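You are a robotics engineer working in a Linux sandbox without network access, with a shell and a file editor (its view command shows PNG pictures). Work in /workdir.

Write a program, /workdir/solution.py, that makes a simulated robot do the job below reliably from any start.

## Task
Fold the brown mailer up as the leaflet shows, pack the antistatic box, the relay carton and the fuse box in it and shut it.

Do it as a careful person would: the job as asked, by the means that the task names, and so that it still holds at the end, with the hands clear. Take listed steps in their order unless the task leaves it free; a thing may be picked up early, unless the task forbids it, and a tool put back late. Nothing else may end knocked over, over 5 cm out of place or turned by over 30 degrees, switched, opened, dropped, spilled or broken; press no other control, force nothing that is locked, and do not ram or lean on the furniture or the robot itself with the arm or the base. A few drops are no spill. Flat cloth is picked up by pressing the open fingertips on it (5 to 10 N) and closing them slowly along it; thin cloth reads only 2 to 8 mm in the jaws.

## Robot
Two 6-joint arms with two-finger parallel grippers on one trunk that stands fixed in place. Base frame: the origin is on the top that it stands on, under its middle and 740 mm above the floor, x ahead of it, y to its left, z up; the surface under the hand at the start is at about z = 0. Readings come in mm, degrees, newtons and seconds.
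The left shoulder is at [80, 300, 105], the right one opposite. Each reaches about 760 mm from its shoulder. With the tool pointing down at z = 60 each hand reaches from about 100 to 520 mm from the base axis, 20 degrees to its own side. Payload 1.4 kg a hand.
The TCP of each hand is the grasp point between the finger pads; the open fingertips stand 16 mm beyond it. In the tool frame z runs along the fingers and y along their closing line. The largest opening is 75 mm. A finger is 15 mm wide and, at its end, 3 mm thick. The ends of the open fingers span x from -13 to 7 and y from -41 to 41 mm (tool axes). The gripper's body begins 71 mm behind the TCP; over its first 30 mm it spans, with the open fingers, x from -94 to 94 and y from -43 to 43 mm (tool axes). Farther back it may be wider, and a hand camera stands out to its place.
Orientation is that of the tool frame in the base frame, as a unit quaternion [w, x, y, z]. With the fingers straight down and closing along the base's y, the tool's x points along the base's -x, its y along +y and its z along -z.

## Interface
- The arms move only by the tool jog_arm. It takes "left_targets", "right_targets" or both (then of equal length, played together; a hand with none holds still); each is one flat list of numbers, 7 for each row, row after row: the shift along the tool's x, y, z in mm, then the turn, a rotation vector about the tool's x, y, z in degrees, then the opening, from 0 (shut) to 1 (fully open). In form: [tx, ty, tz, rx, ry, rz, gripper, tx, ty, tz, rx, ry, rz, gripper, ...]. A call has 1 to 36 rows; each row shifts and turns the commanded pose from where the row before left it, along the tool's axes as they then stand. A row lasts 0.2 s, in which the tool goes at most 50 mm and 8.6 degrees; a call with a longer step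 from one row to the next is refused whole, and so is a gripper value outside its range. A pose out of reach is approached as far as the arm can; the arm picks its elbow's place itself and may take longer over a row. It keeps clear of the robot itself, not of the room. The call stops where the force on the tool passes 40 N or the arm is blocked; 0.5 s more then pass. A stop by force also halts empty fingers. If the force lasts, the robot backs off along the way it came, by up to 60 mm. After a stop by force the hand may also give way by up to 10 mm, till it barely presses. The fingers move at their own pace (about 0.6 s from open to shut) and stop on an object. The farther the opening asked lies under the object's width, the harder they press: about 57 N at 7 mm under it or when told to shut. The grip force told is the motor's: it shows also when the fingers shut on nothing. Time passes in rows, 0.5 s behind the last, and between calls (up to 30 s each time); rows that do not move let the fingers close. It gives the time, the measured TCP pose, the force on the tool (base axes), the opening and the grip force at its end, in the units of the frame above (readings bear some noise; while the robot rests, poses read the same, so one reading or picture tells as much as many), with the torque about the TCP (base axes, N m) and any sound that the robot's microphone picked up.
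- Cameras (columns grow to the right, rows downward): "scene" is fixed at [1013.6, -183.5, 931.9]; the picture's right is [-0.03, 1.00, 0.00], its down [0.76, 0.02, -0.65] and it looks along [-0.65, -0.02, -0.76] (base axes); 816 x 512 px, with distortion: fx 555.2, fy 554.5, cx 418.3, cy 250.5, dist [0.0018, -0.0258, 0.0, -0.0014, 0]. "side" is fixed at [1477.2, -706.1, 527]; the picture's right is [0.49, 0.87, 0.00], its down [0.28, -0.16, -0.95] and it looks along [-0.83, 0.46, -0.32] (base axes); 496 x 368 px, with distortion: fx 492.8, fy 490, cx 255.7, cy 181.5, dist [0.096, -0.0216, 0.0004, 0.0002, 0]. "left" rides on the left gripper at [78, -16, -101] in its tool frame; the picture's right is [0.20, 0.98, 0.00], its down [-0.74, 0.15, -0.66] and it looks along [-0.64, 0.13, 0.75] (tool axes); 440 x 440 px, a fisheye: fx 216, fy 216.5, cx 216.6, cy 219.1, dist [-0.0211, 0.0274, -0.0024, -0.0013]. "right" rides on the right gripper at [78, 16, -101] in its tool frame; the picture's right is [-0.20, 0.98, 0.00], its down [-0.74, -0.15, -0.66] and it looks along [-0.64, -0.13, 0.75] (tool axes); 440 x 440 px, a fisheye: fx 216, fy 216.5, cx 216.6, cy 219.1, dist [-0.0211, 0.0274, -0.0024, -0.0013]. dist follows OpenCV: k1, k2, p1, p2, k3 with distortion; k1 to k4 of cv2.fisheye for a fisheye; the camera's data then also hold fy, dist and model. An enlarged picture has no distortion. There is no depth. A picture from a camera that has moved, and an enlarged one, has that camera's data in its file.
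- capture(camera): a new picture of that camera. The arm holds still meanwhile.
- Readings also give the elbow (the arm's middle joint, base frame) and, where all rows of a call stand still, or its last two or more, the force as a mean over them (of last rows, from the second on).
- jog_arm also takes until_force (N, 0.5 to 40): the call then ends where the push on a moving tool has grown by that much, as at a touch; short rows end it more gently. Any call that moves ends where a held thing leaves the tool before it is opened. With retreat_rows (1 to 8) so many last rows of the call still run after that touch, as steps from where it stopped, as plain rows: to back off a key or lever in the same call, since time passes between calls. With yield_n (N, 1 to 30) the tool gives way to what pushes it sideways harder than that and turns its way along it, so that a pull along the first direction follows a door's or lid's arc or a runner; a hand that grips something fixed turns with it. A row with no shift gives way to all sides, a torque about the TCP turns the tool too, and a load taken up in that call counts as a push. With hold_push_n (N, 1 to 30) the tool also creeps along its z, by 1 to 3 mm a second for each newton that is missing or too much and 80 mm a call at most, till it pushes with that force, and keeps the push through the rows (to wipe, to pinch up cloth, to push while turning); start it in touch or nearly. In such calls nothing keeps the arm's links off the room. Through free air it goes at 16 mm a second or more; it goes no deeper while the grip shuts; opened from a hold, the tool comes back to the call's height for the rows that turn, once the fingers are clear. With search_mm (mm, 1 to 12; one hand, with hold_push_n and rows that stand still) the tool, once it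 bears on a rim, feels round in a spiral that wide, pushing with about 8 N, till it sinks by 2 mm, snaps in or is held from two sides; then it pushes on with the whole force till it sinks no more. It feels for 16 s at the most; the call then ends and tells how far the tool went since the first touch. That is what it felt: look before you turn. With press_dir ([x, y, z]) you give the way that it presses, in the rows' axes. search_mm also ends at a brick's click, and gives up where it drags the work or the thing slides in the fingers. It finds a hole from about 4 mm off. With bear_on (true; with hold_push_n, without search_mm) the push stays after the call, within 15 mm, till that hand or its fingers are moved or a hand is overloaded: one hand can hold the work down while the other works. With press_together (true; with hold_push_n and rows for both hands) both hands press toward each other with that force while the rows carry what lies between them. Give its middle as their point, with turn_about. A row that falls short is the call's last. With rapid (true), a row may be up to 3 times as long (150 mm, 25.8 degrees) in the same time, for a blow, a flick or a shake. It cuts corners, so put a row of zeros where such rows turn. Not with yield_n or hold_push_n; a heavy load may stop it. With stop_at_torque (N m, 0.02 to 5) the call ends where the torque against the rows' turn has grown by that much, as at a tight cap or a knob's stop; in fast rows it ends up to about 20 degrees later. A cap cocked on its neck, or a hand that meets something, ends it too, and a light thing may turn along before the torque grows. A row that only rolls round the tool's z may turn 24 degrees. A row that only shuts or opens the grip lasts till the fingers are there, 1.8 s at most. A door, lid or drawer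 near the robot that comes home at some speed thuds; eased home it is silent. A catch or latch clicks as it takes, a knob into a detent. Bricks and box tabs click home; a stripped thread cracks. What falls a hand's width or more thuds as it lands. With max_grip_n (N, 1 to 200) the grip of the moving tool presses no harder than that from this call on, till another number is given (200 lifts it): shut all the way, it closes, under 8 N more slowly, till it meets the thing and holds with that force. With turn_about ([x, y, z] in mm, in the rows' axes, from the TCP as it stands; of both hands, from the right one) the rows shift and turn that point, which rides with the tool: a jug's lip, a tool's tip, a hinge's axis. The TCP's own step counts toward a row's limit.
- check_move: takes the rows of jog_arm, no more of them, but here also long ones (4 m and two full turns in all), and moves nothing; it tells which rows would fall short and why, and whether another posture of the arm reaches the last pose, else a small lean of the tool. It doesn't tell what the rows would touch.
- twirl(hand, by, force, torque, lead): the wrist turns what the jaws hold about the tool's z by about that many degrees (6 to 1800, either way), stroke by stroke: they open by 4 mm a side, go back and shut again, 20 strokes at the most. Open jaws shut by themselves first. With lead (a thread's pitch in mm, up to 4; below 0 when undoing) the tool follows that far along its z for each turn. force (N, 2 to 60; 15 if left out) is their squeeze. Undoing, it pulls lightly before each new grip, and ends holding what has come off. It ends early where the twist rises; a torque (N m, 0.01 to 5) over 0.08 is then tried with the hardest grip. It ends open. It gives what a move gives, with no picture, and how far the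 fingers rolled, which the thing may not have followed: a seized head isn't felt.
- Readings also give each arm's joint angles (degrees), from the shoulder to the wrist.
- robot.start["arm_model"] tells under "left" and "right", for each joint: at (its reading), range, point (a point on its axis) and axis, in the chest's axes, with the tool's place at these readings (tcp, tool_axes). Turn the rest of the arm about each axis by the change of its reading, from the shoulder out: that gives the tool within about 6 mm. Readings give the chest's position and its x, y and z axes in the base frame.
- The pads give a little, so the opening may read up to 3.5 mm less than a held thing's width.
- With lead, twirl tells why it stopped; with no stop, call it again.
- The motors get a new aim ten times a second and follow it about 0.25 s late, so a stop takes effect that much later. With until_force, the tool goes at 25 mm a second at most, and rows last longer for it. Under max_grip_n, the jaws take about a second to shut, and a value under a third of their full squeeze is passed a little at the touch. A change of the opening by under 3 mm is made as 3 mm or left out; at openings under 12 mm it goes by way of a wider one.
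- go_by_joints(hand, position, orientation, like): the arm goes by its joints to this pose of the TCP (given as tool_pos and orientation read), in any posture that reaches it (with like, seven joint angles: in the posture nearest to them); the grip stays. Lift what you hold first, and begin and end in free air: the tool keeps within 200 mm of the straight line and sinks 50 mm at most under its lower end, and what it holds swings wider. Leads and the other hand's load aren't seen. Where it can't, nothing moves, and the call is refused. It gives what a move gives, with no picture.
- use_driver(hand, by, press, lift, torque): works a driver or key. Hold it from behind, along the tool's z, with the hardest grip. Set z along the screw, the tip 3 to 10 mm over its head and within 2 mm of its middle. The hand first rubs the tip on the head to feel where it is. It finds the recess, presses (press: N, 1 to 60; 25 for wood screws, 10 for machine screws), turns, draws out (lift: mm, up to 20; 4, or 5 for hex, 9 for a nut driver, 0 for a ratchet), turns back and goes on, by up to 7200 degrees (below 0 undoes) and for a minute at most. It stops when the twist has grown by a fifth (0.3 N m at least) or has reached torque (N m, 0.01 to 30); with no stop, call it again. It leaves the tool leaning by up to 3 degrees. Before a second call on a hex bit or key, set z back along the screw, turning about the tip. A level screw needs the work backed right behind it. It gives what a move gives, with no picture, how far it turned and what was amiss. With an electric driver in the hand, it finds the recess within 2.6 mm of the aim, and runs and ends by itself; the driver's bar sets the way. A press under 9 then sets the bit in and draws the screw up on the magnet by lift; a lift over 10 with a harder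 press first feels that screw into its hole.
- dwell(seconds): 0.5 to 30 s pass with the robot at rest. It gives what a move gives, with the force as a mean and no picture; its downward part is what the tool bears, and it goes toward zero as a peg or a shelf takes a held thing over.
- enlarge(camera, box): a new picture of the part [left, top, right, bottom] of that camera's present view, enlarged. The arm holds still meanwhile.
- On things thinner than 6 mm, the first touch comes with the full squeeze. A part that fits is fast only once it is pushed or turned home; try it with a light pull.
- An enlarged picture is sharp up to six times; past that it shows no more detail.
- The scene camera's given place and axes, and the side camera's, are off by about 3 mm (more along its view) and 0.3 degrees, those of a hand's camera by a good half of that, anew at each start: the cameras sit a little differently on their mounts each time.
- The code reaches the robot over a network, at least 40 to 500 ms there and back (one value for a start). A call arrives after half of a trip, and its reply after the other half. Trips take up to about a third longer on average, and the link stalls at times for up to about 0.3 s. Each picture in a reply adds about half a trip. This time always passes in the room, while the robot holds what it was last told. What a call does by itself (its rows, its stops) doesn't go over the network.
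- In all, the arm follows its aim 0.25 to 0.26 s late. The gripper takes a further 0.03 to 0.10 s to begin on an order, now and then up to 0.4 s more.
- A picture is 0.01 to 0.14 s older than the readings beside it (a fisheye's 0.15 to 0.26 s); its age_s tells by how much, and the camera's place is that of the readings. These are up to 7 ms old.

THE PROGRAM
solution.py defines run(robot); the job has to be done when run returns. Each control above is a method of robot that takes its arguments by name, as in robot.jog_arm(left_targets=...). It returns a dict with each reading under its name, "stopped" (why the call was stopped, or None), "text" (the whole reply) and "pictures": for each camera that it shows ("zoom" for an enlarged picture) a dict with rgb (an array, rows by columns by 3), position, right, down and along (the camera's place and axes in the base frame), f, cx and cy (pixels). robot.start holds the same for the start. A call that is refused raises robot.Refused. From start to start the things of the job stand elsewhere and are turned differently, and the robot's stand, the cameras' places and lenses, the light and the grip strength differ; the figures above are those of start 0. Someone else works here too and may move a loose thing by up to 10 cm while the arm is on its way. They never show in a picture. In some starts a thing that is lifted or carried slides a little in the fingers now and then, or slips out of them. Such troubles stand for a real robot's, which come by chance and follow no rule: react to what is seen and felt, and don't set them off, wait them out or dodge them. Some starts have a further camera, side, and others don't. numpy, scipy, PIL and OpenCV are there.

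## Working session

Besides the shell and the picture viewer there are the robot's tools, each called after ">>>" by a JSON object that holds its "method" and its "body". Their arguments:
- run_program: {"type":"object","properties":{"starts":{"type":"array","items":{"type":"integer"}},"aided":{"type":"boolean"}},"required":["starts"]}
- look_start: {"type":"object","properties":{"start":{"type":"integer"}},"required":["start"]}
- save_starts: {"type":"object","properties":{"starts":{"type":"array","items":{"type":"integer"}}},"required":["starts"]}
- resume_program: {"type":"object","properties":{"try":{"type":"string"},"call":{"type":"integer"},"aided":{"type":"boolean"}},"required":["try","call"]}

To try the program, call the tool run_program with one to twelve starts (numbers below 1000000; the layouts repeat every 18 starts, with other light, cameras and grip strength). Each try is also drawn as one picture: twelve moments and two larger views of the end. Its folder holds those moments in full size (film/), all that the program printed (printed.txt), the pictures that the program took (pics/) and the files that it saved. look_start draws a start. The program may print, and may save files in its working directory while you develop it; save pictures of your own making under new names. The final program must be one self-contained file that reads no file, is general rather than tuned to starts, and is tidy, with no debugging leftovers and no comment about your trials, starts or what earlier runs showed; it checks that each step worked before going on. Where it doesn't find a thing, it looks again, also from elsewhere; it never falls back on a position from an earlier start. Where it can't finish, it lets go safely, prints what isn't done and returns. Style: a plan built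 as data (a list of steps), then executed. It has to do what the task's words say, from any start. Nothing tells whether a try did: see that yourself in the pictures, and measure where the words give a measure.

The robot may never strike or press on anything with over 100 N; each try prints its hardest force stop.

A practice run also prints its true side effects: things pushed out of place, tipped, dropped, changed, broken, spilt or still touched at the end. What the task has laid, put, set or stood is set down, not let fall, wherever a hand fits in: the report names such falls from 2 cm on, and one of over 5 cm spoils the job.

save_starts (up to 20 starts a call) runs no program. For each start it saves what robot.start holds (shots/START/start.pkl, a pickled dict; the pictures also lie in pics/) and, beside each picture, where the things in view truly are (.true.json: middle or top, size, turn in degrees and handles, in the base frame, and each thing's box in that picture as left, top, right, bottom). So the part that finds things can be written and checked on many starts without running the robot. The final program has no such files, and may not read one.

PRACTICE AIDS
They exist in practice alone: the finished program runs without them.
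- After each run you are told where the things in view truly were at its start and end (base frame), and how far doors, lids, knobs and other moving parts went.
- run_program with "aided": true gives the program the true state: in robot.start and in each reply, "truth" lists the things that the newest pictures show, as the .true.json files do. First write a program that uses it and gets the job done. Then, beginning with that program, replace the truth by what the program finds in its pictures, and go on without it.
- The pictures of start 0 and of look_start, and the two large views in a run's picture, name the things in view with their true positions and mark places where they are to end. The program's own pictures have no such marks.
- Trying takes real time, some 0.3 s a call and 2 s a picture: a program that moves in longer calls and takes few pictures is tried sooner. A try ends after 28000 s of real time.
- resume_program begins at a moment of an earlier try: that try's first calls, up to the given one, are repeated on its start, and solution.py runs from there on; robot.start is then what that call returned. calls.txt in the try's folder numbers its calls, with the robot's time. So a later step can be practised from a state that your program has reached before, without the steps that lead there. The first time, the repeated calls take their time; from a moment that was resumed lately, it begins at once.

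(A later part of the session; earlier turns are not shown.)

```bash
cd /workdir; cat src/job.py
```

```text
from fold import *


# ---------------------------------------------------------------- the job

STAGES = ((388, 65, 82), (290, 32, 90), (365, 35, 90))      # x, y, yaw of the mailer, worked left of the middle
SLOTS = {"antistatic box": (31, 26), "relay carton": (-48, -30), "fuse box": (42, -32)}     # X toward the packing hand
LANES = ((0, disc(185, 200, 45)), (1, disc(50, -175, 55)), (2, disc(160, 115, 72)), (2, disc(295, 168, 22)),
         (2, disc(258, -12, 28)))            # stage, and where the hands come low in it


def grasp(flip, pitch):
    """The tool's pose in an item's frame: closing across its width, the wrist pitched toward the camera."""
    return at((0, 0, 3.5 + 6 * abs(sin(pitch))), lean(flip, pitch, flip))


class Job:
    def __init__(self, robot):
        self.rig = Rig(robot)
        self.eyes = Eyes(self.rig)
        self.hands = {h: Hand(self, h) for h in HANDS}
        self.items = [Item(name, *spec) for name, spec in ITEMS.items()]
        self.M = self.table = self.packer = self.near = self.far = None
        self.angles, self.locks = dict.fromkeys(PANELS, 0.0), {"+": 0, "-": 0}
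        self.stage, self.measured, self.lanes, self.carried = -1, False, LANES, None

    def note(self, *args):
        pass

    # ---- finding things

    def survey(self):
        """Find blank, table and items, and choose where to work."""
        views = [self.eyes.capture("scene")]
        self.M, share = find_blank(views)
        if share < 0.6:
            self.rig.move(**{h: [Way(at((240, 420 * s, 130), lean(180, 10, 180)), straight=False)] for h, s in zip(HANDS, (1, -1))})
            views += [self.eyes.capture(c) for c in self.eyes.fixed]
            self.M, share = find_blank(views)
            if share < 0.5:
                raise Failed("the flat mailer is nowhere to be seen")
        views = self.calibrate(((300, 150, 140, 0), (380, 160, 120, 50), (270, 190, 170, -45)))
        self.table = find_table([v for v in views if v.camera == "scene"])
        if self.table is None:
            raise Failed("the table is not to be seen")
        self.packer = self.hands["right"]
        for item in self.items:
            if not self.spot(item, views):
                self.search(item)
        away = -1 if np.mean([item.T[1, 3] for item in self.items]) > self.M[1, 3] else 1
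        self.packer = self.hands["right" if away > 0 else "left"]
        support = lambda s: min(depth(self.table, p) for p in apply(self.stages(s)[2], [(100, -20, 0), (-100, -20, 0), (0, -60, 0)]))
        side = away if support(away) > min(5, support(-away)) else -away
        self.places = self.stages(side)
        self.near, self.far = (self.hands[h] for h in HANDS[::side])

    @staticmethod
    def stages(side):
        return [place(x, side * y, 90 + side * (yaw - 90)) for x, y, yaw in STAGES]

    def calibrate(self, stations):
        """Look at the flat blank from several sides, and learn from that where it and the hands truly are."""
        middle, views = apply(self.M, (0, 40, 0)), []
        for x, y, z, roll in stations:
            ways = {}
            for h, s in zip(HANDS, (1, -1)):
                p = np.array([x, s * np.clip(s * middle[1] + y, -50, 400), z])
                tilt = np.degrees(np.arctan2(np.linalg.norm((p - middle)[:2]), z + 60))
                ways[h] = [Way(at(p, lean(bearing(p - middle), min(tilt, 55), 180 + s * roll)), 75, straight=False)]
            self.rig.move(still=1, **ways)
            views += [self.eyes.capture(c) for c in (*HANDS, "scene")]
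        M, share = find_blank(views[-1:])
        if share > 0.6 and np.linalg.norm(apply(M, (0, 40, 0)) - middle) > 35:
            self.M = M
            raise Failed("the mailer has been moved")
        views += [v for v in (self.eyes.enlarge(c, apply(self.M, lifted(1.1 * BLANK))) for c in self.eyes.fixed) if v]
        self.M = self.eyes.calibrate(views, self.M)
        return views

    def measure_flat(self):
        self.calibrate(((330, 150, 120, 0), (400, 170, 110, 55), (300, 230, 90, -50), (260, 140, 160, 60), (400, 260, 100, 10)))
        self.measured = True

    def spot(self, item, views, z=0, near=None):
        """Take the item's pose from the best of those views that agree on it."""
        found = [f for f in (find_item(v, item, front_part(self.table, 150), z, near) for v in views) if f and f[1] < 4.5]
        backers = lambda T: sum(np.linalg.norm(T[:3, 3] - other[:3, 3]) < 25 for other, _ in found)
        if found:
            item.T = min(found, key=lambda f: f[1] - 1.5 * backers(f[0]))[0]
        return bool(found)

    def search(self, item):
        hand = self.packer
        for x, y, toward, tilt in ((300, 300, 180, 10), (380, 380, 160, 35), (220, 420, 180, 5), (380, 200, 150, 35), (230, 190, 110, 25)):
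            s = hand.sign
            hand.go(Way(at((x, s * y, 150), lean(s * toward, tilt, 180)), 75, straight=False), still=1)
            if self.spot(item, [self.eyes.capture(c) for c in (hand.name, *self.eyes.fixed)]):
                return
        raise Failed(f"the {item.name} is nowhere to be seen")

    def look(self, expected=None):
        """Stand both hands off and measure where the mailer lies and how its creases stand."""
        for farther in (0, 50, 0):
            self.rig.move(still=1, **{h: [hand.home(farther)] for h, hand in self.hands.items()})
            upright = self.angles["back"] > 30 or "back" in (expected or {})
            extent = apply(self.M, [(x, y, 0) for x in (-260, 260) for y in (-150, 150)] + [(0, 150, 260 * upright), (0, 330 * (self.angles["back"] < 30), 0)])
            views = [self.eyes.capture(h) for h in HANDS] + [self.eyes.enlarge(c, extent) for c in self.eyes.fixed]
            if self.measure([view for view in views if view], expected or {}):
                return
        raise Failed("the mailer can't be made out")

    def measure(self, views, expected):
        fit = track(self.eyes, views, self.M, self.angles, expected)
        self.note(f"share {fit.share:.2f}")
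        if fit.share < 0.5:
            return False
        for item in filter(self.is_in_box, self.items):
            item.T = fit.M @ inv(self.M) @ item.T
        self.M = fit.M
        self.angles.update(fit.angles)
        for h, hand in self.hands.items():
            hand.arm.correct(self.eyes.errors[h][6:] + fit.errors[h])
            self.locks[hand.side] *= is_rolled(self.angles, hand.side)
        return True

    # ---- moving things about

    def room(self, item):
        """For each cell of the table, how far it is from where this item would be in the way."""
        taken = [other.outline() for other in self.items if other is not item]
        stops = [self.M] + self.places[self.stage + 1:]
        for i, (A, B) in enumerate(zip(stops, stops[1:] + stops[-1:])):
            outline = BLANK if self.stage + i < 0 else np.minimum(BLANK, (250, 90))
            taken += [apply(blend(A, B, s), lifted(outline)) for s in np.linspace(0, 1, 12)]
        taken += [apply(self.places[stage], lifted(lane * (s, 1))) for stage, lane in self.lanes if stage >= self.stage for s in (1, -1)]
        taken += [disc(0, 0, 60), disc(60, 300, 70), disc(60, -300, 70)]
        taken += [np.array([(25, y), (95, y), (95, 2 * y), (25, 2 * y)]) for y in (200, -200)]
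        free = cv2.dilate(cover([self.table]), np.ones((7, 7))) & (1 - cover(taken))
        return cv2.distanceTransform(free, cv2.DIST_L2, 5) * CELL

    @staticmethod
    def margin(item, room, x, y, yaw):
        """The least room round the item and the fingers beside it, if it lay at (x, y, yaw)."""
        length, width = item.size[:2] / 2
        points = [(a * length, b * width) for a in (-1, -0.5, 0, 0.5, 1) for b in (-1, 0, 1)] + [(0, width + 10), (0, -width - 10)]
        cells = (np.stack([x, y], -1)[..., None, :] + apply(place(0, 0, yaw), lifted(points))[:, :2] - CORNER) / CELL
        cells = np.clip(np.round(cells).astype(int), 0, np.array(room.shape) - 1)
        return room[cells[..., 0], cells[..., 1]].min(-1)

    def grasps(self, T, pitches):
        """The grasps by which the packing hand can take up an item that lies at T."""
        for pitch in pitches:
            for flip in (0, 180):
                if self.can_reach(T @ grasp(flip, pitch)):
                    yield grasp(flip, pitch)

    def can_reach(self, T):
        return all(self.packer.arm.solve(pose(z * UP) @ T) is not None for z in (0, 45))

    def is_ready(self, item):
        """Out of the mailer's way, and lying so that it can be packed."""
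        return self.margin(item, self.room(item), *item.T[:2, 3], heading(item.T)) > 5 and any(True for _ in self.grasps(item.T, [20]))

    def parking(self, item, held):
        """A free place where an item that is held by grasp `held` can be set down and taken up again."""
        room, shoulder = self.room(item), self.packer.arm.points[0, :2]
        x, y = CELLS[::2, ::2, 0].ravel(), CELLS[::2, ::2, 1].ravel()
        radius = np.hypot(x - shoulder[0], y - shoulder[1])
        within = (radius > 175) & (radius < 470) & (x > 130) & (cover([front_part(self.table, 190)])[::2, ::2].ravel() > 0)
        x, y, radius = x[within], y[within], radius[within]
        ample, options = np.clip(room[::2, ::2].ravel()[within].max() / 5, 12, 25), []
        aside = 0.05 * (np.abs(y) - 0.6 * x) - 0.1 * np.maximum(radius - 340, 0)
        for yaw in range(0, 360, 15):
            camera = wrap(yaw + heading(held) - np.degrees(np.arctan2(y - shoulder[1], x - shoulder[0])) - 180)
            margin = self.margin(item, room, x, y, yaw)
            score = np.minimum(margin, ample) + aside - 0.02 * np.maximum(np.abs(camera) - 55, 0)
            options += [(score[i], x[i], y[i], yaw) for i in np.flatnonzero((margin > 9) & (np.abs(camera) < 95))]
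        tried = []
        for _, *spot in sorted(options, reverse=True):
            if all(np.abs(np.subtract(spot, old)).max() > 20 for old in tried):
                tried.append(spot)
                if self.can_reach(place(*spot) @ held) and any(True for _ in self.grasps(place(*spot), [20])):
                    return place(*spot)
                if len(tried) > 25:
                    break
        return None

    def approach(self, item, choose):
        """Hover over the item as `choose` says, and look again until it lies where it was thought to."""
        hand = self.packer
        for _ in range(4):
            held = choose()
            if held is None:
                return None
            before = item.T
            hand.reach(Way(pose(55 * UP) @ before @ held, 75, straight=False), within=2.5)
            if not self.spot(item, [self.eyes.capture(hand.name)], near=before[:3, 3]):
                hand.lift(150)
                self.search(item)
            turn = wrap(heading(item.T) - heading(before))
            item.T = item.T @ place(0, 0, 180 * (abs(turn) > 90))
            if np.linalg.norm(item.T[:3, 3] - before[:3, 3]) < 15 and abs(wrap(heading(item.T) - heading(before))) < 12:
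                return held
        raise Failed(f"the {item.name} doesn't keep its place")

    def pick(self, item, held, height):
        hand, T = self.packer, item.T @ held
        hand.reach(Way(pose(24 * UP) @ T, min(75, item.size[1] + 22)))
        hand.reach(Way(T), speed=80)
        hand.grip(0, 25, 6)
        self.check_held(item)
        self.carried = item, T
        hand.go(Way(pose(25 * UP) @ T), Way(pose(height * UP) @ T), speed=120)
        self.check_held(item)

    def holds(self, item):
        return abs(self.packer.arm.opening - item.size[1] + 1) < 5 and self.packer.arm.squeeze > 3

    def check_held(self, item):
        if not self.holds(item):
            raise Failed(f"the {item.name} is not in the fingers")

    def put(self, item, T, opening, height):
        """Lower the tool to pose T, let the item go and rise."""
        hand = self.packer
        hand.reach(Way(pose(12 * UP) @ T), speed=100)
        self.check_held(item)
        hand.go(Way(T, force=-1.0 * UP), speed=40, still=2)
        self.carried = None
        hand.grip(item.size[1] + opening, 200)
        hand.go(Way(T), Way(T @ pose((0, 0, -height))), speed=100)

    def set_aside(self, item):
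        """Carry the item to a free place; False if there is none for it yet."""
        def choose():
            for held in self.grasps(item.T, (20, 0, 35, -15)):
                goal[:] = [self.parking(item, held)]
                if goal[0] is not None:
                    return held

        goal = []
        held = self.approach(item, choose)
        if held is None:
            return False
        self.pick(item, held, 55)
        item.T = goal[0]
        self.packer.go(Way(pose(55 * UP) @ item.T @ held, straight=False))
        self.put(item, item.T @ held, 16, 60)
        return True

    def draw_near(self, item):
        """Press on an item that can't be grasped where it lies, and draw it toward the middle of the arm's reach."""
        def choose():
            out = item.T[:2, 3] - hand.arm.points[0, :2]
            tilt = np.interp(np.linalg.norm(out), (150, 300, 450, 620), (-25, 10, 20, 50))
            return inv(item.T) @ at(apply(item.T, item.size[2] * UP), lean(bearing(-out), tilt, bearing(-out)))

        hand = self.packer
        held = self.approach(item, choose)
        T, start = item.T @ held, item.T[:3, 3]
        others = [other for other in self.items if other is not item]

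        def worth(shift):
            path = [start + s * shift for s in np.linspace(0.2, 1, 5)]
            room = min(min(depth(self.table, p), np.linalg.norm(p) - 80, *(-depth(o.outline(), p) for o in others)) for p in path)
            radius = np.linalg.norm((start + shift - hand.arm.points[0])[:2])
            return min(room - item.size[0] / 2, 10) - 0.3 * max(abs(radius - 330) - 100, 0) - 0.02 * np.linalg.norm(shift)

        shift = max((d * np.array([cos(a), sin(a), 0]) for a in range(0, 360, 15) for d in (60, 100, 140, 180)), key=worth)
        hand.reach(Way(pose(12 * UP) @ T, 14))
        hand.go(Way(T), Way(T, force=-6 * UP), speed=50, still=1)
        hand.go(Way(pose(shift) @ T, force=2 * unit(shift) - 6 * UP), speed=70, still=1)
        hand.lift(75)
        item.T = pose(shift) @ item.T

    def clear_one(self, items):
        """Deal with one of the items that isn't ready."""
        waiting = [item for item in items if not self.is_ready(item)]
        for item in waiting:
            if self.set_aside(item):
                return
        stuck = [item for item in waiting if not any(True for _ in self.grasps(item.T, (20, 0, 35, -15)))]
        if stuck:
            self.draw_near(stuck[0])
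        elif self.lanes:
            self.lanes = ()
        else:
            raise Failed("there is no free place on the table")

    def press_points(self, goal):
        """Two points of the mailer, and tool axes, by which the hands can slide it to `goal`."""
        path = [blend(self.M, goal, s) for s in (0, 0.25, 0.5, 0.75, 1)]
        flat = self.angles["back"] < 30
        points = [(x, y, 3) for x in range(-210, 211, 30) for y in range(-105, 300, 30) if depth(BLANK, (x, y)) > 27] if flat else \
                 [(hand.sign * x, y, z) for hand in self.hands.values() for x, y, z in
                  ([(105, -25, 71)] if self.angles["outer" + hand.side] > 60 else [(85, 0, 3), (125, 0, 3), (140, 0, 3)])]
        points = np.array([p for p in points if all(depth(self.table, q) > 12 and np.linalg.norm(q) > 170 for q in (apply(M, p) for M in path))])
        tracks, usable = np.array([apply(M, points) for M in path]), {}
        for h in HANDS:
            radius = np.linalg.norm((tracks - self.rig.arm[h].points[0])[..., :2], axis=-1)
            usable[h] = np.flatnonzero((radius.min(0) > 235) & (radius.max(0) < 500))
        score = lambda i, j: min((tracks[:, i, 1] - tracks[:, j, 1]).min(), 290) - 0.3 * np.linalg.norm((points[i] + points[j]) / 2 - (0, 20, 3))
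        for pair in sorted(((i, j) for i in usable["left"] for j in usable["right"]), key=lambda pair: -score(*pair))[:15]:
            if (tracks[:, pair[0], 1] - tracks[:, pair[1], 1]).min() < 165:
                continue
            choice = {}
            for h, i, s in zip(HANDS, pair, (1, -1)):
                arm = self.rig.arm[h]
                out = (tracks[:, i] - arm.points[0])[:, :2]
                tilt = np.interp(np.linalg.norm(out, axis=1).max(), (300, 500), (8, 25))
                R = lean(bearing(-out[2]), tilt, bearing(-out[2])) if flat else lean(90 * s, 20, 90 * s + 8 * s)
                if all(arm.solve(at(p, R), 50) is not None for p in tracks[::2, i]):
                    choice[h] = (points[i], R)
            if len(choice) == 2:
                return choice
        return None

    def slide(self, stage):
        """Press on the mailer with both hands and slide it to the place of this stage, or as far as they can."""
        for share in (1, 0.7, 0.45, 0.25):
            goal = blend(self.M, self.places[stage], 1.1 * share)
            choice = self.press_points(goal)
            if choice:
                break
        else:
            raise Failed("the hands can't slide the mailer from where it lies")
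        start, move, force = self.M, self.rig.move, 9
        on = lambda h, M, shift=0: at(apply(M, choice[h][0]) + shift, choice[h][1])
        move(still=1, **{h: [Way(on(h, start, 110 * UP), 0, straight=False), Way(on(h, start, 14 * UP))] for h in HANDS})
        move(speed=50, still=1, **{h: [Way(on(h, start)), Way(on(h, start), force=-force * UP)] for h in HANDS})
        lag = lambda h, M: (apply(M, choice[h][0]) - self.rig.arm[h].tip()) * (1, 1, 0)
        off = {h: -lag(h, start) for h in HANDS}
        push = {h: 0.35 * force * unit(lag(h, goal) + off[h] + 1e-6) - force * UP for h in HANDS}
        move(speed=70, still=1, **{h: [Way(on(h, blend(start, goal, s), off[h]), force=push[h]) for s in (0.02, 0.25, 0.5, 0.75, 1)] for h in HANDS})
        extra = dict.fromkeys(HANDS, 0)
        for _ in range(3):
            left = {h: lag(h, goal) + off[h] for h in HANDS}
            self.note(f"slide {choice['left'][0]} {choice['right'][0]} {left['left']} {left['right']} z {[self.rig.arm[h].tip()[2].round() for h in HANDS]}")
            if max(np.linalg.norm(v) for v in left.values()) < 3:
                break
            extra = {h: extra[h] + left[h] for h in HANDS}
            move(speed=40, still=1, **{h: [Way(on(h, goal, off[h] + extra[h]), force=push[h])] for h in HANDS})
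        now = {h: self.rig.arm[h].true() for h in HANDS}
        move(speed=100, **{h: [Way(now[h], force=-force * UP), Way(now[h]), Way(pose(105 * UP) @ now[h])] for h in HANDS})
        self.M, self.stage = blend(start, goal, 0.88), max(self.stage, stage - (share < 1))

    def is_at(self, stage, within=14):
        return np.linalg.norm(apply(inv(self.M) @ self.places[stage], [(-150, 0, 0), (150, 0, 0)]) - [(-150, 0, 0), (150, 0, 0)], axis=1).max() < within

    def pack(self, item):
        """Take the item up and lay it in its place in the box, the wrist leaning away from the nearest wall."""
        hand, (x, y) = self.packer, SLOTS[item.name]
        beside = Way(at((270, 290 * hand.sign, 115), lean(180, 8, 180)), straight=False)
        hand.go(beside)
        held = self.approach(item, lambda: next(self.grasps(item.T, [20]), None))
        if held is None:
            return self.clear_one([item])
        self.pick(item, held, 110)
        roll = 15 * np.sign(y)
        T = pose((x, y, 3 + item.size[1] / 2 * sin(15)), rot([roll, 0, 0])) @ grasp(0, 20)
        over = lambda p, opening=None: hand.to(p, T[:3, :3], opening)
        hand.go(beside, hand.to((205, -25, 125), lean(0, 25, 0), straight=False))
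        self.check_held(item)
        hand.reach(over((x + 8, 0.3 * y, 105)))
        self.check_held(item)
        hand.go(hand.way(T @ pose((0, 0, -30))), speed=80)
        self.put(item, hand.way(T).T, 9, 55)
        item.T = self.M @ pose((hand.sign * x, y, 3))
        hand.go(over((x - 5, 0, 110), 75), still=2)
        seen = self.spot(item, [self.eyes.capture(hand.name)], 3, item.T[:3, 3])
        hand.go(over((x + 35, 0, 120)), hand.to((205, -25, 140), lean(0, 35, 20)))
        if not seen:
            self.search(item)

    def is_in_box(self, item):
        return self.stage == 2 and (np.abs(apply(inv(self.M), item.T[:3, 3])[:2]) < (100, 65)).all()

    def is_packed(self, item):
        corners = apply(inv(self.M), lifted(item.outline()))
        return np.abs(corners[:, 0]).max() < 93 and corners[:, 1].min() > -60 and corners[:, 1].max() < 68

    # ---- the steps that fold

    def hold_floor(self, hand, y=-12):
        hand.hold((38, y, 3), lean(0, 32, 0), 18, 36)

    def hold_rim(self, hand, y=-38, opening=36):
        for x in (95, 87):
            hand.hold((x, y, 68), lean(0, 62, 0), 18, opening, EDGE)
            self.note("rim", hand)
            if hand.lag()[2] > -12:
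                return
            hand.lift()
        raise Failed("the hand slips off the side wall")

    def other(self, hand):
        return self.near if hand is self.far else self.far

    def ear(self, hand, wall):
        loose = not is_rolled(self.angles, self.other(hand).side)
        self.hold_floor(self.other(hand), 24 if loose and wall == "back" else -12)      # there a finger keeps the wall from tipping in
        fold_ear(hand, wall, self.angles[wall], self.angles[wall + " ear" + hand.side], 170 if loose else 163)
        self.other(hand).lift()

    def overhangs(self, hand):
        """Whether the end of the side panel lies beyond the table's edge."""
        return depth(self.table, apply(hand.world(), (238, -6, 0))) < -4

    def is_loose(self, hand):
        """Whether fingers can get under the end of the side panel."""
        ends = [apply(frame("inner" + hand.side, self.angles), (248 * hand.sign, 0, 0))[2], self.angles["outer" + hand.side] - 15]
        return self.overhangs(hand) or max(ends) > 10

    def stand(self, hand):
        self.hold_floor(self.other(hand))
        raise_side(hand, self.overhangs(hand))
        self.other(hand).lift()

    def side(self, hand):
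        holder, rolled = self.other(hand), is_rolled(self.angles, hand.side)
        if rolled or is_rolled(self.angles, holder.side):
            self.hold_floor(holder)
        else:
            hold_front(holder, self.angles["front"])
        self.rig.heard = ""
        if rolled:
            hand.reach(at_side(hand, 85, 110, 0, 36, straight=False), at_side(hand, 85, 26, 0, 36))
        else:
            roll_side(hand)
        lock_side(hand)
        holder.lift(opening=36)
        self.locks[hand.side] += max(self.rig.heard.count("click"), 0.7)

    def is_half_up(self, hand):
        return self.angles["outer" + hand.side] > 10 and not self.is_locked(hand)

    def is_locked(self, hand):
        """Both tabs have clicked, or the wall has been pressed home three times."""
        return self.locks[hand.side] >= 2

    def on_lid(self, hand, action):
        self.hold_rim(self.other(hand))
        action(hand, self.angles["lid"] + self.angles["back"] - 89)
        self.other(hand).lift()

    def shut(self):
        self.hold_rim(self.near, -46, 18)
        shut_lid(self.far, self.near, self.angles["lid"] + self.angles["back"] - 89, self.angles["tuck"])

    def let_go(self):
        """After a mishap: put back what is carried, open the fingers and draw the hands away, the one that presses last."""
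        for hand in sorted(self.hands.values(), key=lambda hand: np.abs(hand.arm.bend).max()):
            arm = hand.arm
            for escape in (-30 * arm.true()[:3, 2], 20 * UP + 30 * unit((arm.tip() - arm.points[0]) * (1, 1, 0))):
                try:
                    hand.ease()
                    if hand is self.packer and self.carried and self.holds(self.carried[0]):
                        item, T = self.carried
                        hand.lift()
                        hand.go(Way(pose(100 * UP) @ T, straight=False))
                        self.put(item, T, 16, 30)
                    hand.grip(min(75, arm.opening + 25), 200, 3)
                    hand.go(Way(pose(escape) @ arm.true()), speed=80)
                    hand.lift()
                    break
                except Failed:
                    continue
```

```bash
cd /workdir; cat src/sight.py
```

```text
from shape import *


# ---------------------------------------------------------------- seeing

class View:
    """A picture, and the place T of the camera that took it."""

    def __init__(self, picture, camera):
        self.lens, self.camera = picture, camera
        self.given = self.T = pose(picture["position"], np.c_[picture["right"], picture["down"], picture["along"]])
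        self.log = np.log(cv2.GaussianBlur(picture["rgb"].astype(np.float32), (0, 0), 0.7) + 4)
        self.tint = self.log[..., [0, 2]] - self.log[..., [1]]
        self.size = np.array(self.log.shape[1::-1])

    def project(self, P, T=None):
        T, lens = self.T if T is None else T, self.lens
        x, y, z = np.moveaxis((np.asarray(P, float) - T[:3, 3]) @ T[:3, :3], -1, 0)
        if lens.get("model") == "fisheye":
            r, k = np.hypot(x, y) + 1e-9, lens["dist"]
            a = np.arctan2(r, z)
            u, v = np.array([x, y]) / r * a * (1 + k[0] * a ** 2 + k[1] * a ** 4 + k[2] * a ** 6 + k[3] * a ** 8)
        else:
            u, v = np.clip(np.array([x, y]) / np.maximum(z, 1e-3), -1.8, 1.8)
            if lens.get("model") == "radial":
                k, r = lens["dist"], u * u + v * v
                g = 1 + k[0] * r + k[1] * r ** 2 + k[4] * r ** 3
                u, v = u * g + 2 * k[2] * u * v + k[3] * (r + 2 * u * u), v * g + k[2] * (r + 2 * v * v) + 2 * k[3] * u * v
        return np.stack([lens["f"] * u + lens["cx"], lens.get("fy", lens["f"]) * v + lens["cy"]], -1)

    def holds(self, pixels, margin=0):
        circle = self.lens.get("model") != "fisheye" or np.linalg.norm(pixels - (self.lens["cx"], self.lens["cy"]), axis=-1) < 232 - margin
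        return ((pixels >= margin) & (pixels <= self.size - 1 - margin)).all(-1) & circle

    def scale(self, P):
        """Pixels per millimetre at P."""
        return self.lens["f"] / np.linalg.norm(P - self.T[:3, 3], axis=-1)


def sample(image, pixels):
    pixels = np.asarray(pixels, np.float32)
    grid = pixels if pixels.ndim == 3 else pixels[None]
    values = cv2.remap(image, grid[..., 0].copy(), grid[..., 1].copy(), cv2.INTER_LINEAR, borderMode=cv2.BORDER_REPLICATE)
    return values if pixels.ndim == 3 else values[0]


CELL = 4.0                                   # mm per cell of the map of the table top
CORNER = np.array([-400.0, -900.0])
CELLS = lifted(np.mgrid[0:325, 0:450].reshape(2, -1).T * CELL + CORNER).reshape(325, 450, 3)


def cover(outlines):
    """The map's cells that the outlines cover."""
    mask = np.zeros(CELLS.shape[:2], np.uint8)
    for outline in outlines:
        cv2.fillPoly(mask, [np.round((outline[:, :2] - CORNER)[:, ::-1] / CELL * 16).astype(np.int32)], 1, shift=4)
    return mask


def from_above(view, image, z=0):
    pixels = view.project(CELLS + z * UP)
    return sample(image, pixels), view.holds(pixels)


def table_tint(view, M=None):
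    """The table's tint in this picture: of two common tints that lie the card's tint apart (on the blank M, if given)."""
    tint, seen = from_above(view, cv2.blur(view.tint, (3, 3)))
    table = card = np.hypot(CELLS[..., 0] - 250, CELLS[..., 1]) < 550
    if M is not None:
        card = cover([apply(M, lifted(BLANK))]) > 0
        table = ~card & (cv2.dilate(card.astype(np.uint8), np.ones((41, 41))) > 0)
    bins = np.arange(-0.7, 0.5, 0.01)
    table, card = (cv2.GaussianBlur(np.histogram2d(*(tint[seen & where] - d).T, (bins, bins))[0], (0, 0), 1.5)
                   for where, d in ((table, 0), (card, CARD_TINT)))
    return bins[list(np.unravel_index(np.argmax(table * card), table.shape))] + 0.005


def card_and_table(view):
    """Masks of what looks like card and of what looks like table."""
    tint = cv2.blur(view.tint, (3, 3)) - view.table
    to_card, to_table = np.linalg.norm(tint - CARD_TINT, axis=-1), np.linalg.norm(tint, axis=-1)
    return (to_card < np.minimum(to_table, 0.09)), (to_table < np.minimum(to_card, 0.07))


def find_table(views):
    """The corners of the least rectangle round what the views show of the table."""
    mask = 0
    for view in views:
        table, seen = from_above(view, card_and_table(view)[1].astype(np.float32))
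        mask = mask | cv2.morphologyEx(((table > 0.5) & seen).astype(np.uint8), cv2.MORPH_OPEN, np.ones((7, 7)))
    _, labels, stats, _ = cv2.connectedComponentsWithStats(mask)
    large = 1 + np.flatnonzero(stats[1:, cv2.CC_STAT_AREA] > 500)
    cells = CELLS[np.isin(labels, large)][:, :2].astype(np.float32)
    return cv2.boxPoints(cv2.minAreaRect(cells)) if len(cells) else None


def front_part(table, margin):
    """The table less a margin along its rear edges, behind which the room may stand close."""
    corners = np.array(table, float)
    for i in range(4):
        out = unit((table[i] + table[i - 1]) / 2 - table.mean(0))
        corners[[i, i - 1]] -= margin * out * (out[0] < -0.3)
    return corners


def find_blank(views):
    """The pose of the flat blank whose outline best parts card from table, and the share of it that is seen."""
    votes = 0
    for view in views:
        card, table = card_and_table(view)
        vote, seen = from_above(view, card.astype(np.float32) - table)
        votes = votes + vote * seen
    votes, best = np.clip(votes, -1, 1).astype(np.float32), (0, None)
    for yaw in range(0, 360, 3):
        outline = apply(place(0, 0, yaw), lifted(BLANK))[:, 1::-1] / CELL + 95
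        inside = cv2.fillPoly(np.zeros((191, 191), np.float32), [np.round(outline * 16).astype(np.int32)], 1, shift=4)
        scores = cv2.filter2D(votes, -1, 2 * inside - cv2.dilate(inside, np.ones((13, 13))), borderType=cv2.BORDER_CONSTANT)
        cell = np.unravel_index(np.argmax(scores), scores.shape)
        if scores[cell] / inside.sum() > best[0]:
            best = (scores[cell] / inside.sum(), place(*CELLS[cell][:2], yaw))
    return best[1], best[0]


def find_item(view, item, table, z=0, near=None):
    """The pose of an item lying at height z, and the misfit (mm) of its outline; None if it isn't seen."""
    tint = view.tint - view.table
    share = tint @ item.tint / (item.tint @ item.tint)
    stray = np.abs(tint @ [-item.tint[1], item.tint[0]]) / (item.tint @ item.tint)
    mask = ((share > 0.5) & (stray < 0.15 + 0.2 * share)).astype(np.uint8)
    above, seen = from_above(view, mask.astype(np.float32), z + item.size[2])
    allowed = seen * cover([table])
    if near is not None:
        allowed *= np.linalg.norm(CELLS[..., :2] - near[:2], axis=-1) < 160
    radius, ring = np.hypot(*item.size[:2]) / 2, np.zeros((61, 61), np.float32)
    cv2.circle(ring, (30, 30), int(radius / CELL) + 12, -1, -1)
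    cv2.circle(ring, (30, 30), int(radius / CELL) + 2, 1, -1)
    scores = cv2.filter2D(above * seen, -1, ring) * cv2.erode(allowed, np.ones((7, 7)))
    cell = np.unravel_index(np.argmax(scores), scores.shape)
    if scores[cell] * CELL ** 2 < 0.08 * item.size[0] * item.size[1]:
        return None
    centre, reach = CELLS[cell] + z * UP, radius + 25
    around = view.project([centre + (reach * cos(a), reach * sin(a), h) for a in range(0, 360, 30) for h in (0, 18)])
    mask = mask * cv2.fillPoly(np.zeros_like(mask), [cv2.convexHull(np.round(around).astype(np.int32))], 1)
    _, labels, stats, _ = cv2.connectedComponentsWithStats(mask)
    areas = stats[1:, cv2.CC_STAT_AREA]
    pixels = np.argwhere(np.isin(labels, 1 + np.flatnonzero(areas > 0.1 * areas.max())))[:, ::-1]
    ways = np.array([(cos(a), sin(a)) for a in range(0, 360, 10)])
    extent, scale = (pixels @ ways.T).max(0) + 0.3, view.scale(centre)
    posed = lambda x: pose(z * UP) @ place(*x)
    misfit = lambda x: ((view.project(apply(posed(x), item.corners)) @ ways.T).max(0) - extent) / scale
    fit = min((least_squares(misfit, [*centre[:2], yaw], max_nfev=20) for yaw in (0, 45, 90, 135)), key=lambda f: f.cost)
    return posed(fit.x), np.sqrt(np.mean(fit.fun ** 2))


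RIM, RIM_NORMALS = along(BLANK, 6)


def match_blank(view, T, reach):
    """Points of the flat blank's rim, as camera T (mailer frame) sees it, with the nearest step from card to table."""
    faces_camera = ((T[:2, 3] - RIM) * RIM_NORMALS).sum(1) > 0
    points = lifted(RIM, np.where(faces_camera, 0, 3))
    pixels = view.project(points, T)
    side = view.project(points + lifted(RIM_NORMALS[:, ::-1] * (-1, 1)), T) - pixels
    side /= np.linalg.norm(side, axis=1, keepdims=True) + 1e-9
    out = side[:, ::-1] * (1, -1)
    out *= np.sign(((view.project(points + lifted(RIM_NORMALS), T) - pixels) * out).sum(1, keepdims=True))
    steps = np.arange(-reach - 4, reach + 4.1, 0.5)
    lines = pixels[:, None] + steps[:, None] * out[:, None]
    log = np.mean([sample(view.log, lines + k * side[:, None]) for k in (-2, 0, 2)], axis=0)
    tint = log[..., [0, 2]] - log[..., [1]] - view.table
    card = tint @ CARD_TINT / (CARD_TINT @ CARD_TINT)
    slope = lambda a: gaussian_filter1d(a, 2, axis=1, order=1) * 2
    strength = (np.clip(slope(log[..., 1]), -0.05, 0.2) - 0.6 * slope(card))[:, 8:-8]
    strength *= (card[:, 2:-14] > 0.55) & (np.linalg.norm(tint[:, 16:], axis=-1) < 0.09)
    best, each = np.clip(strength.argmax(1), 1, strength.shape[1] - 2), np.arange(len(points))
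    before, peak, after = (strength[each, best + k] for k in (-1, 0, 1))
    shift = steps[8 + best] + 0.25 * np.clip((before - after) / (before - 2 * peak + after - 1e-9), -2, 2)
    good = (peak > 0.06) & (peak >= np.maximum(before, after)) & view.holds(pixels, 6)
    return points[good], (pixels + shift[:, None] * out)[good], out[good]


def nudge(x):
    return pose(x[:3], rot(x[3:]))


def sight_blank(view, M, doubt):
    """The camera's pose in the frame of the flat blank and its covariance, from a guess `doubt` degrees off."""
    card, table = card_and_table(view)
    votes, guess = card.astype(np.float32) - table, inv(M) @ view.T
    inner, outer = lifted(RIM - 7 * RIM_NORMALS), lifted(RIM + 7 * RIM_NORMALS)

    def agreement(T):
        a, b = view.project(inner, T), view.project(outer, T)
        return np.sum(np.maximum(sample(votes, a), 0) * np.maximum(-sample(votes, b), 0) * view.holds(a))

    turns = np.linspace(-doubt, doubt, 13)
    guess = max((guess @ pose(R=rot([a, b, c])) for a in turns for b in turns for c in turns[2:-2:2]), key=agreement)
    x, prior = np.zeros(6), np.array([15, 15, 15, 4, 4, 4])
    for reach in (12, 9, 6, 4, 3, 3):
        points, pixels, out = match_blank(view, guess @ nudge(x), reach)
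        if len(points) < 50:
            return None
        misfit = lambda x: np.r_[((view.project(points, guess @ nudge(x)) - pixels) * out).sum(1), x / prior]
        fit = least_squares(misfit, x, loss="cauchy", f_scale=max(0.6, reach / 5), max_nfev=12)
        x = fit.x
    if np.sum(np.abs(fit.fun[:-6]) < 1) < 50:
        return None
    return guess @ nudge(x), 9 * np.linalg.inv(fit.jac.T @ fit.jac)


class Eyes:
    """The cameras, and what has been learnt of their true places and of the arms' true joint angles."""

    def __init__(self, rig):
        self.rig, self.pictures = rig, rig.robot.start["pictures"]
        self.fixed = [c for c in ("scene", "side") if c in self.pictures]
        self.errors = {c: np.zeros(12 if c in HANDS else 6) for c in (*HANDS, *self.fixed)}
        self.tints, self.sightings, self.blanks = {c: [] for c in self.errors}, [], []

    def true_place(self, view, error):
        if view.camera in HANDS:
            arm, (q, tool) = self.rig.arm[view.camera], view.posture
            return arm.fk(q + error[6:]) @ inv(arm.fk(q)) @ view.given @ nudge(error[:6])
        p = self.pictures[view.camera]
        given = pose(p["position"], np.c_[p["right"], p["down"], p["along"]])
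        return given @ nudge(error) @ inv(given) @ view.given

    def view(self, camera, picture):
        view = View(picture, camera)
        if camera in HANDS:
            view.posture = (self.rig.arm[camera].q, self.rig.arm[camera].measured)
        view.T = self.true_place(view, self.errors[camera])
        view.table = np.median(self.tints[camera], axis=0) if self.tints[camera] else table_tint(view)
        return view

    def capture(self, camera):
        return self.view(camera, self.rig.robot.capture(camera=camera)["pictures"][camera])

    def enlarge(self, camera, points):
        """An enlarged view of a fixed camera that takes in the given points; None if it doesn't see them."""
        whole = self.view(camera, self.pictures[camera])
        pixels = whole.project(points)
        low, high = np.maximum(pixels.min(0) - 6, 0), np.minimum(pixels.max(0) + 6, whole.size)
        if (high - low).min() < 24:
            return None
        reply = self.rig.robot.enlarge(camera=camera, box=[int(v) for v in (*low, *high)])
        return self.view(camera, reply["pictures"]["zoom"])

    def calibrate(self, views, M):
        """Fit cameras, joint offsets and the blank's pose to these views of it and to the earlier ones."""
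        self.blanks.append([*M[:2, 3], heading(M)])
        for view in views:
            view.table = table_tint(view, M)
            sighting = sight_blank(view, M, 2 if view.camera in self.fixed else 8)
            if sighting:
                self.tints[view.camera].append(view.table)
                slack = np.diag([0.7, 0.7, 0.7, 0.2, 0.2, 0.2]) * (view.camera in HANDS)
                weights = np.linalg.cholesky(np.linalg.inv(sighting[1] + slack ** 2)).T
                self.sightings.append((view, len(self.blanks) - 1, sighting[0], weights))
        spread = np.concatenate([[1.5] * 3 + [0.2] * 3 + [0.8, 0.8, 0.8, 2.5, 2.5, 3] if c in HANDS else [3, 3, 8, 0.3, 0.3, 0.3]
                                 for c in self.errors])
        cuts = np.cumsum([len(e) for e in self.errors.values()])

        def misfit(x):
            *errors, blanks = np.split(x, cuts)
            errors, rows = dict(zip(self.errors, errors)), [x[:len(spread)] / spread]
            for view, blank, T, weights in self.sightings:
                D = inv(place(*blanks[3 * blank:3 * blank + 3]) @ T) @ self.true_place(view, errors[view.camera])
                rows.append(weights @ np.r_[D[:3, 3], rotvec(D[:3, :3])])
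            return np.concatenate(rows)

        fit = least_squares(misfit, np.concatenate([*self.errors.values(), *self.blanks]), loss="soft_l1", f_scale=2, max_nfev=25)
        *errors, blanks = np.split(fit.x, cuts)
        self.errors, self.blanks = dict(zip(self.errors, errors)), list(blanks.reshape(-1, 3))
        self.misfit = fit.fun[len(spread):].reshape(-1, 6)
        for h in HANDS:
            self.rig.arm[h].correct(self.errors[h][6:])
        for view in views:
            view.T = self.true_place(view, self.errors[view.camera])
            view.table = np.median(self.tints[view.camera] or [view.table], axis=0)
        return place(*self.blanks[-1])
```

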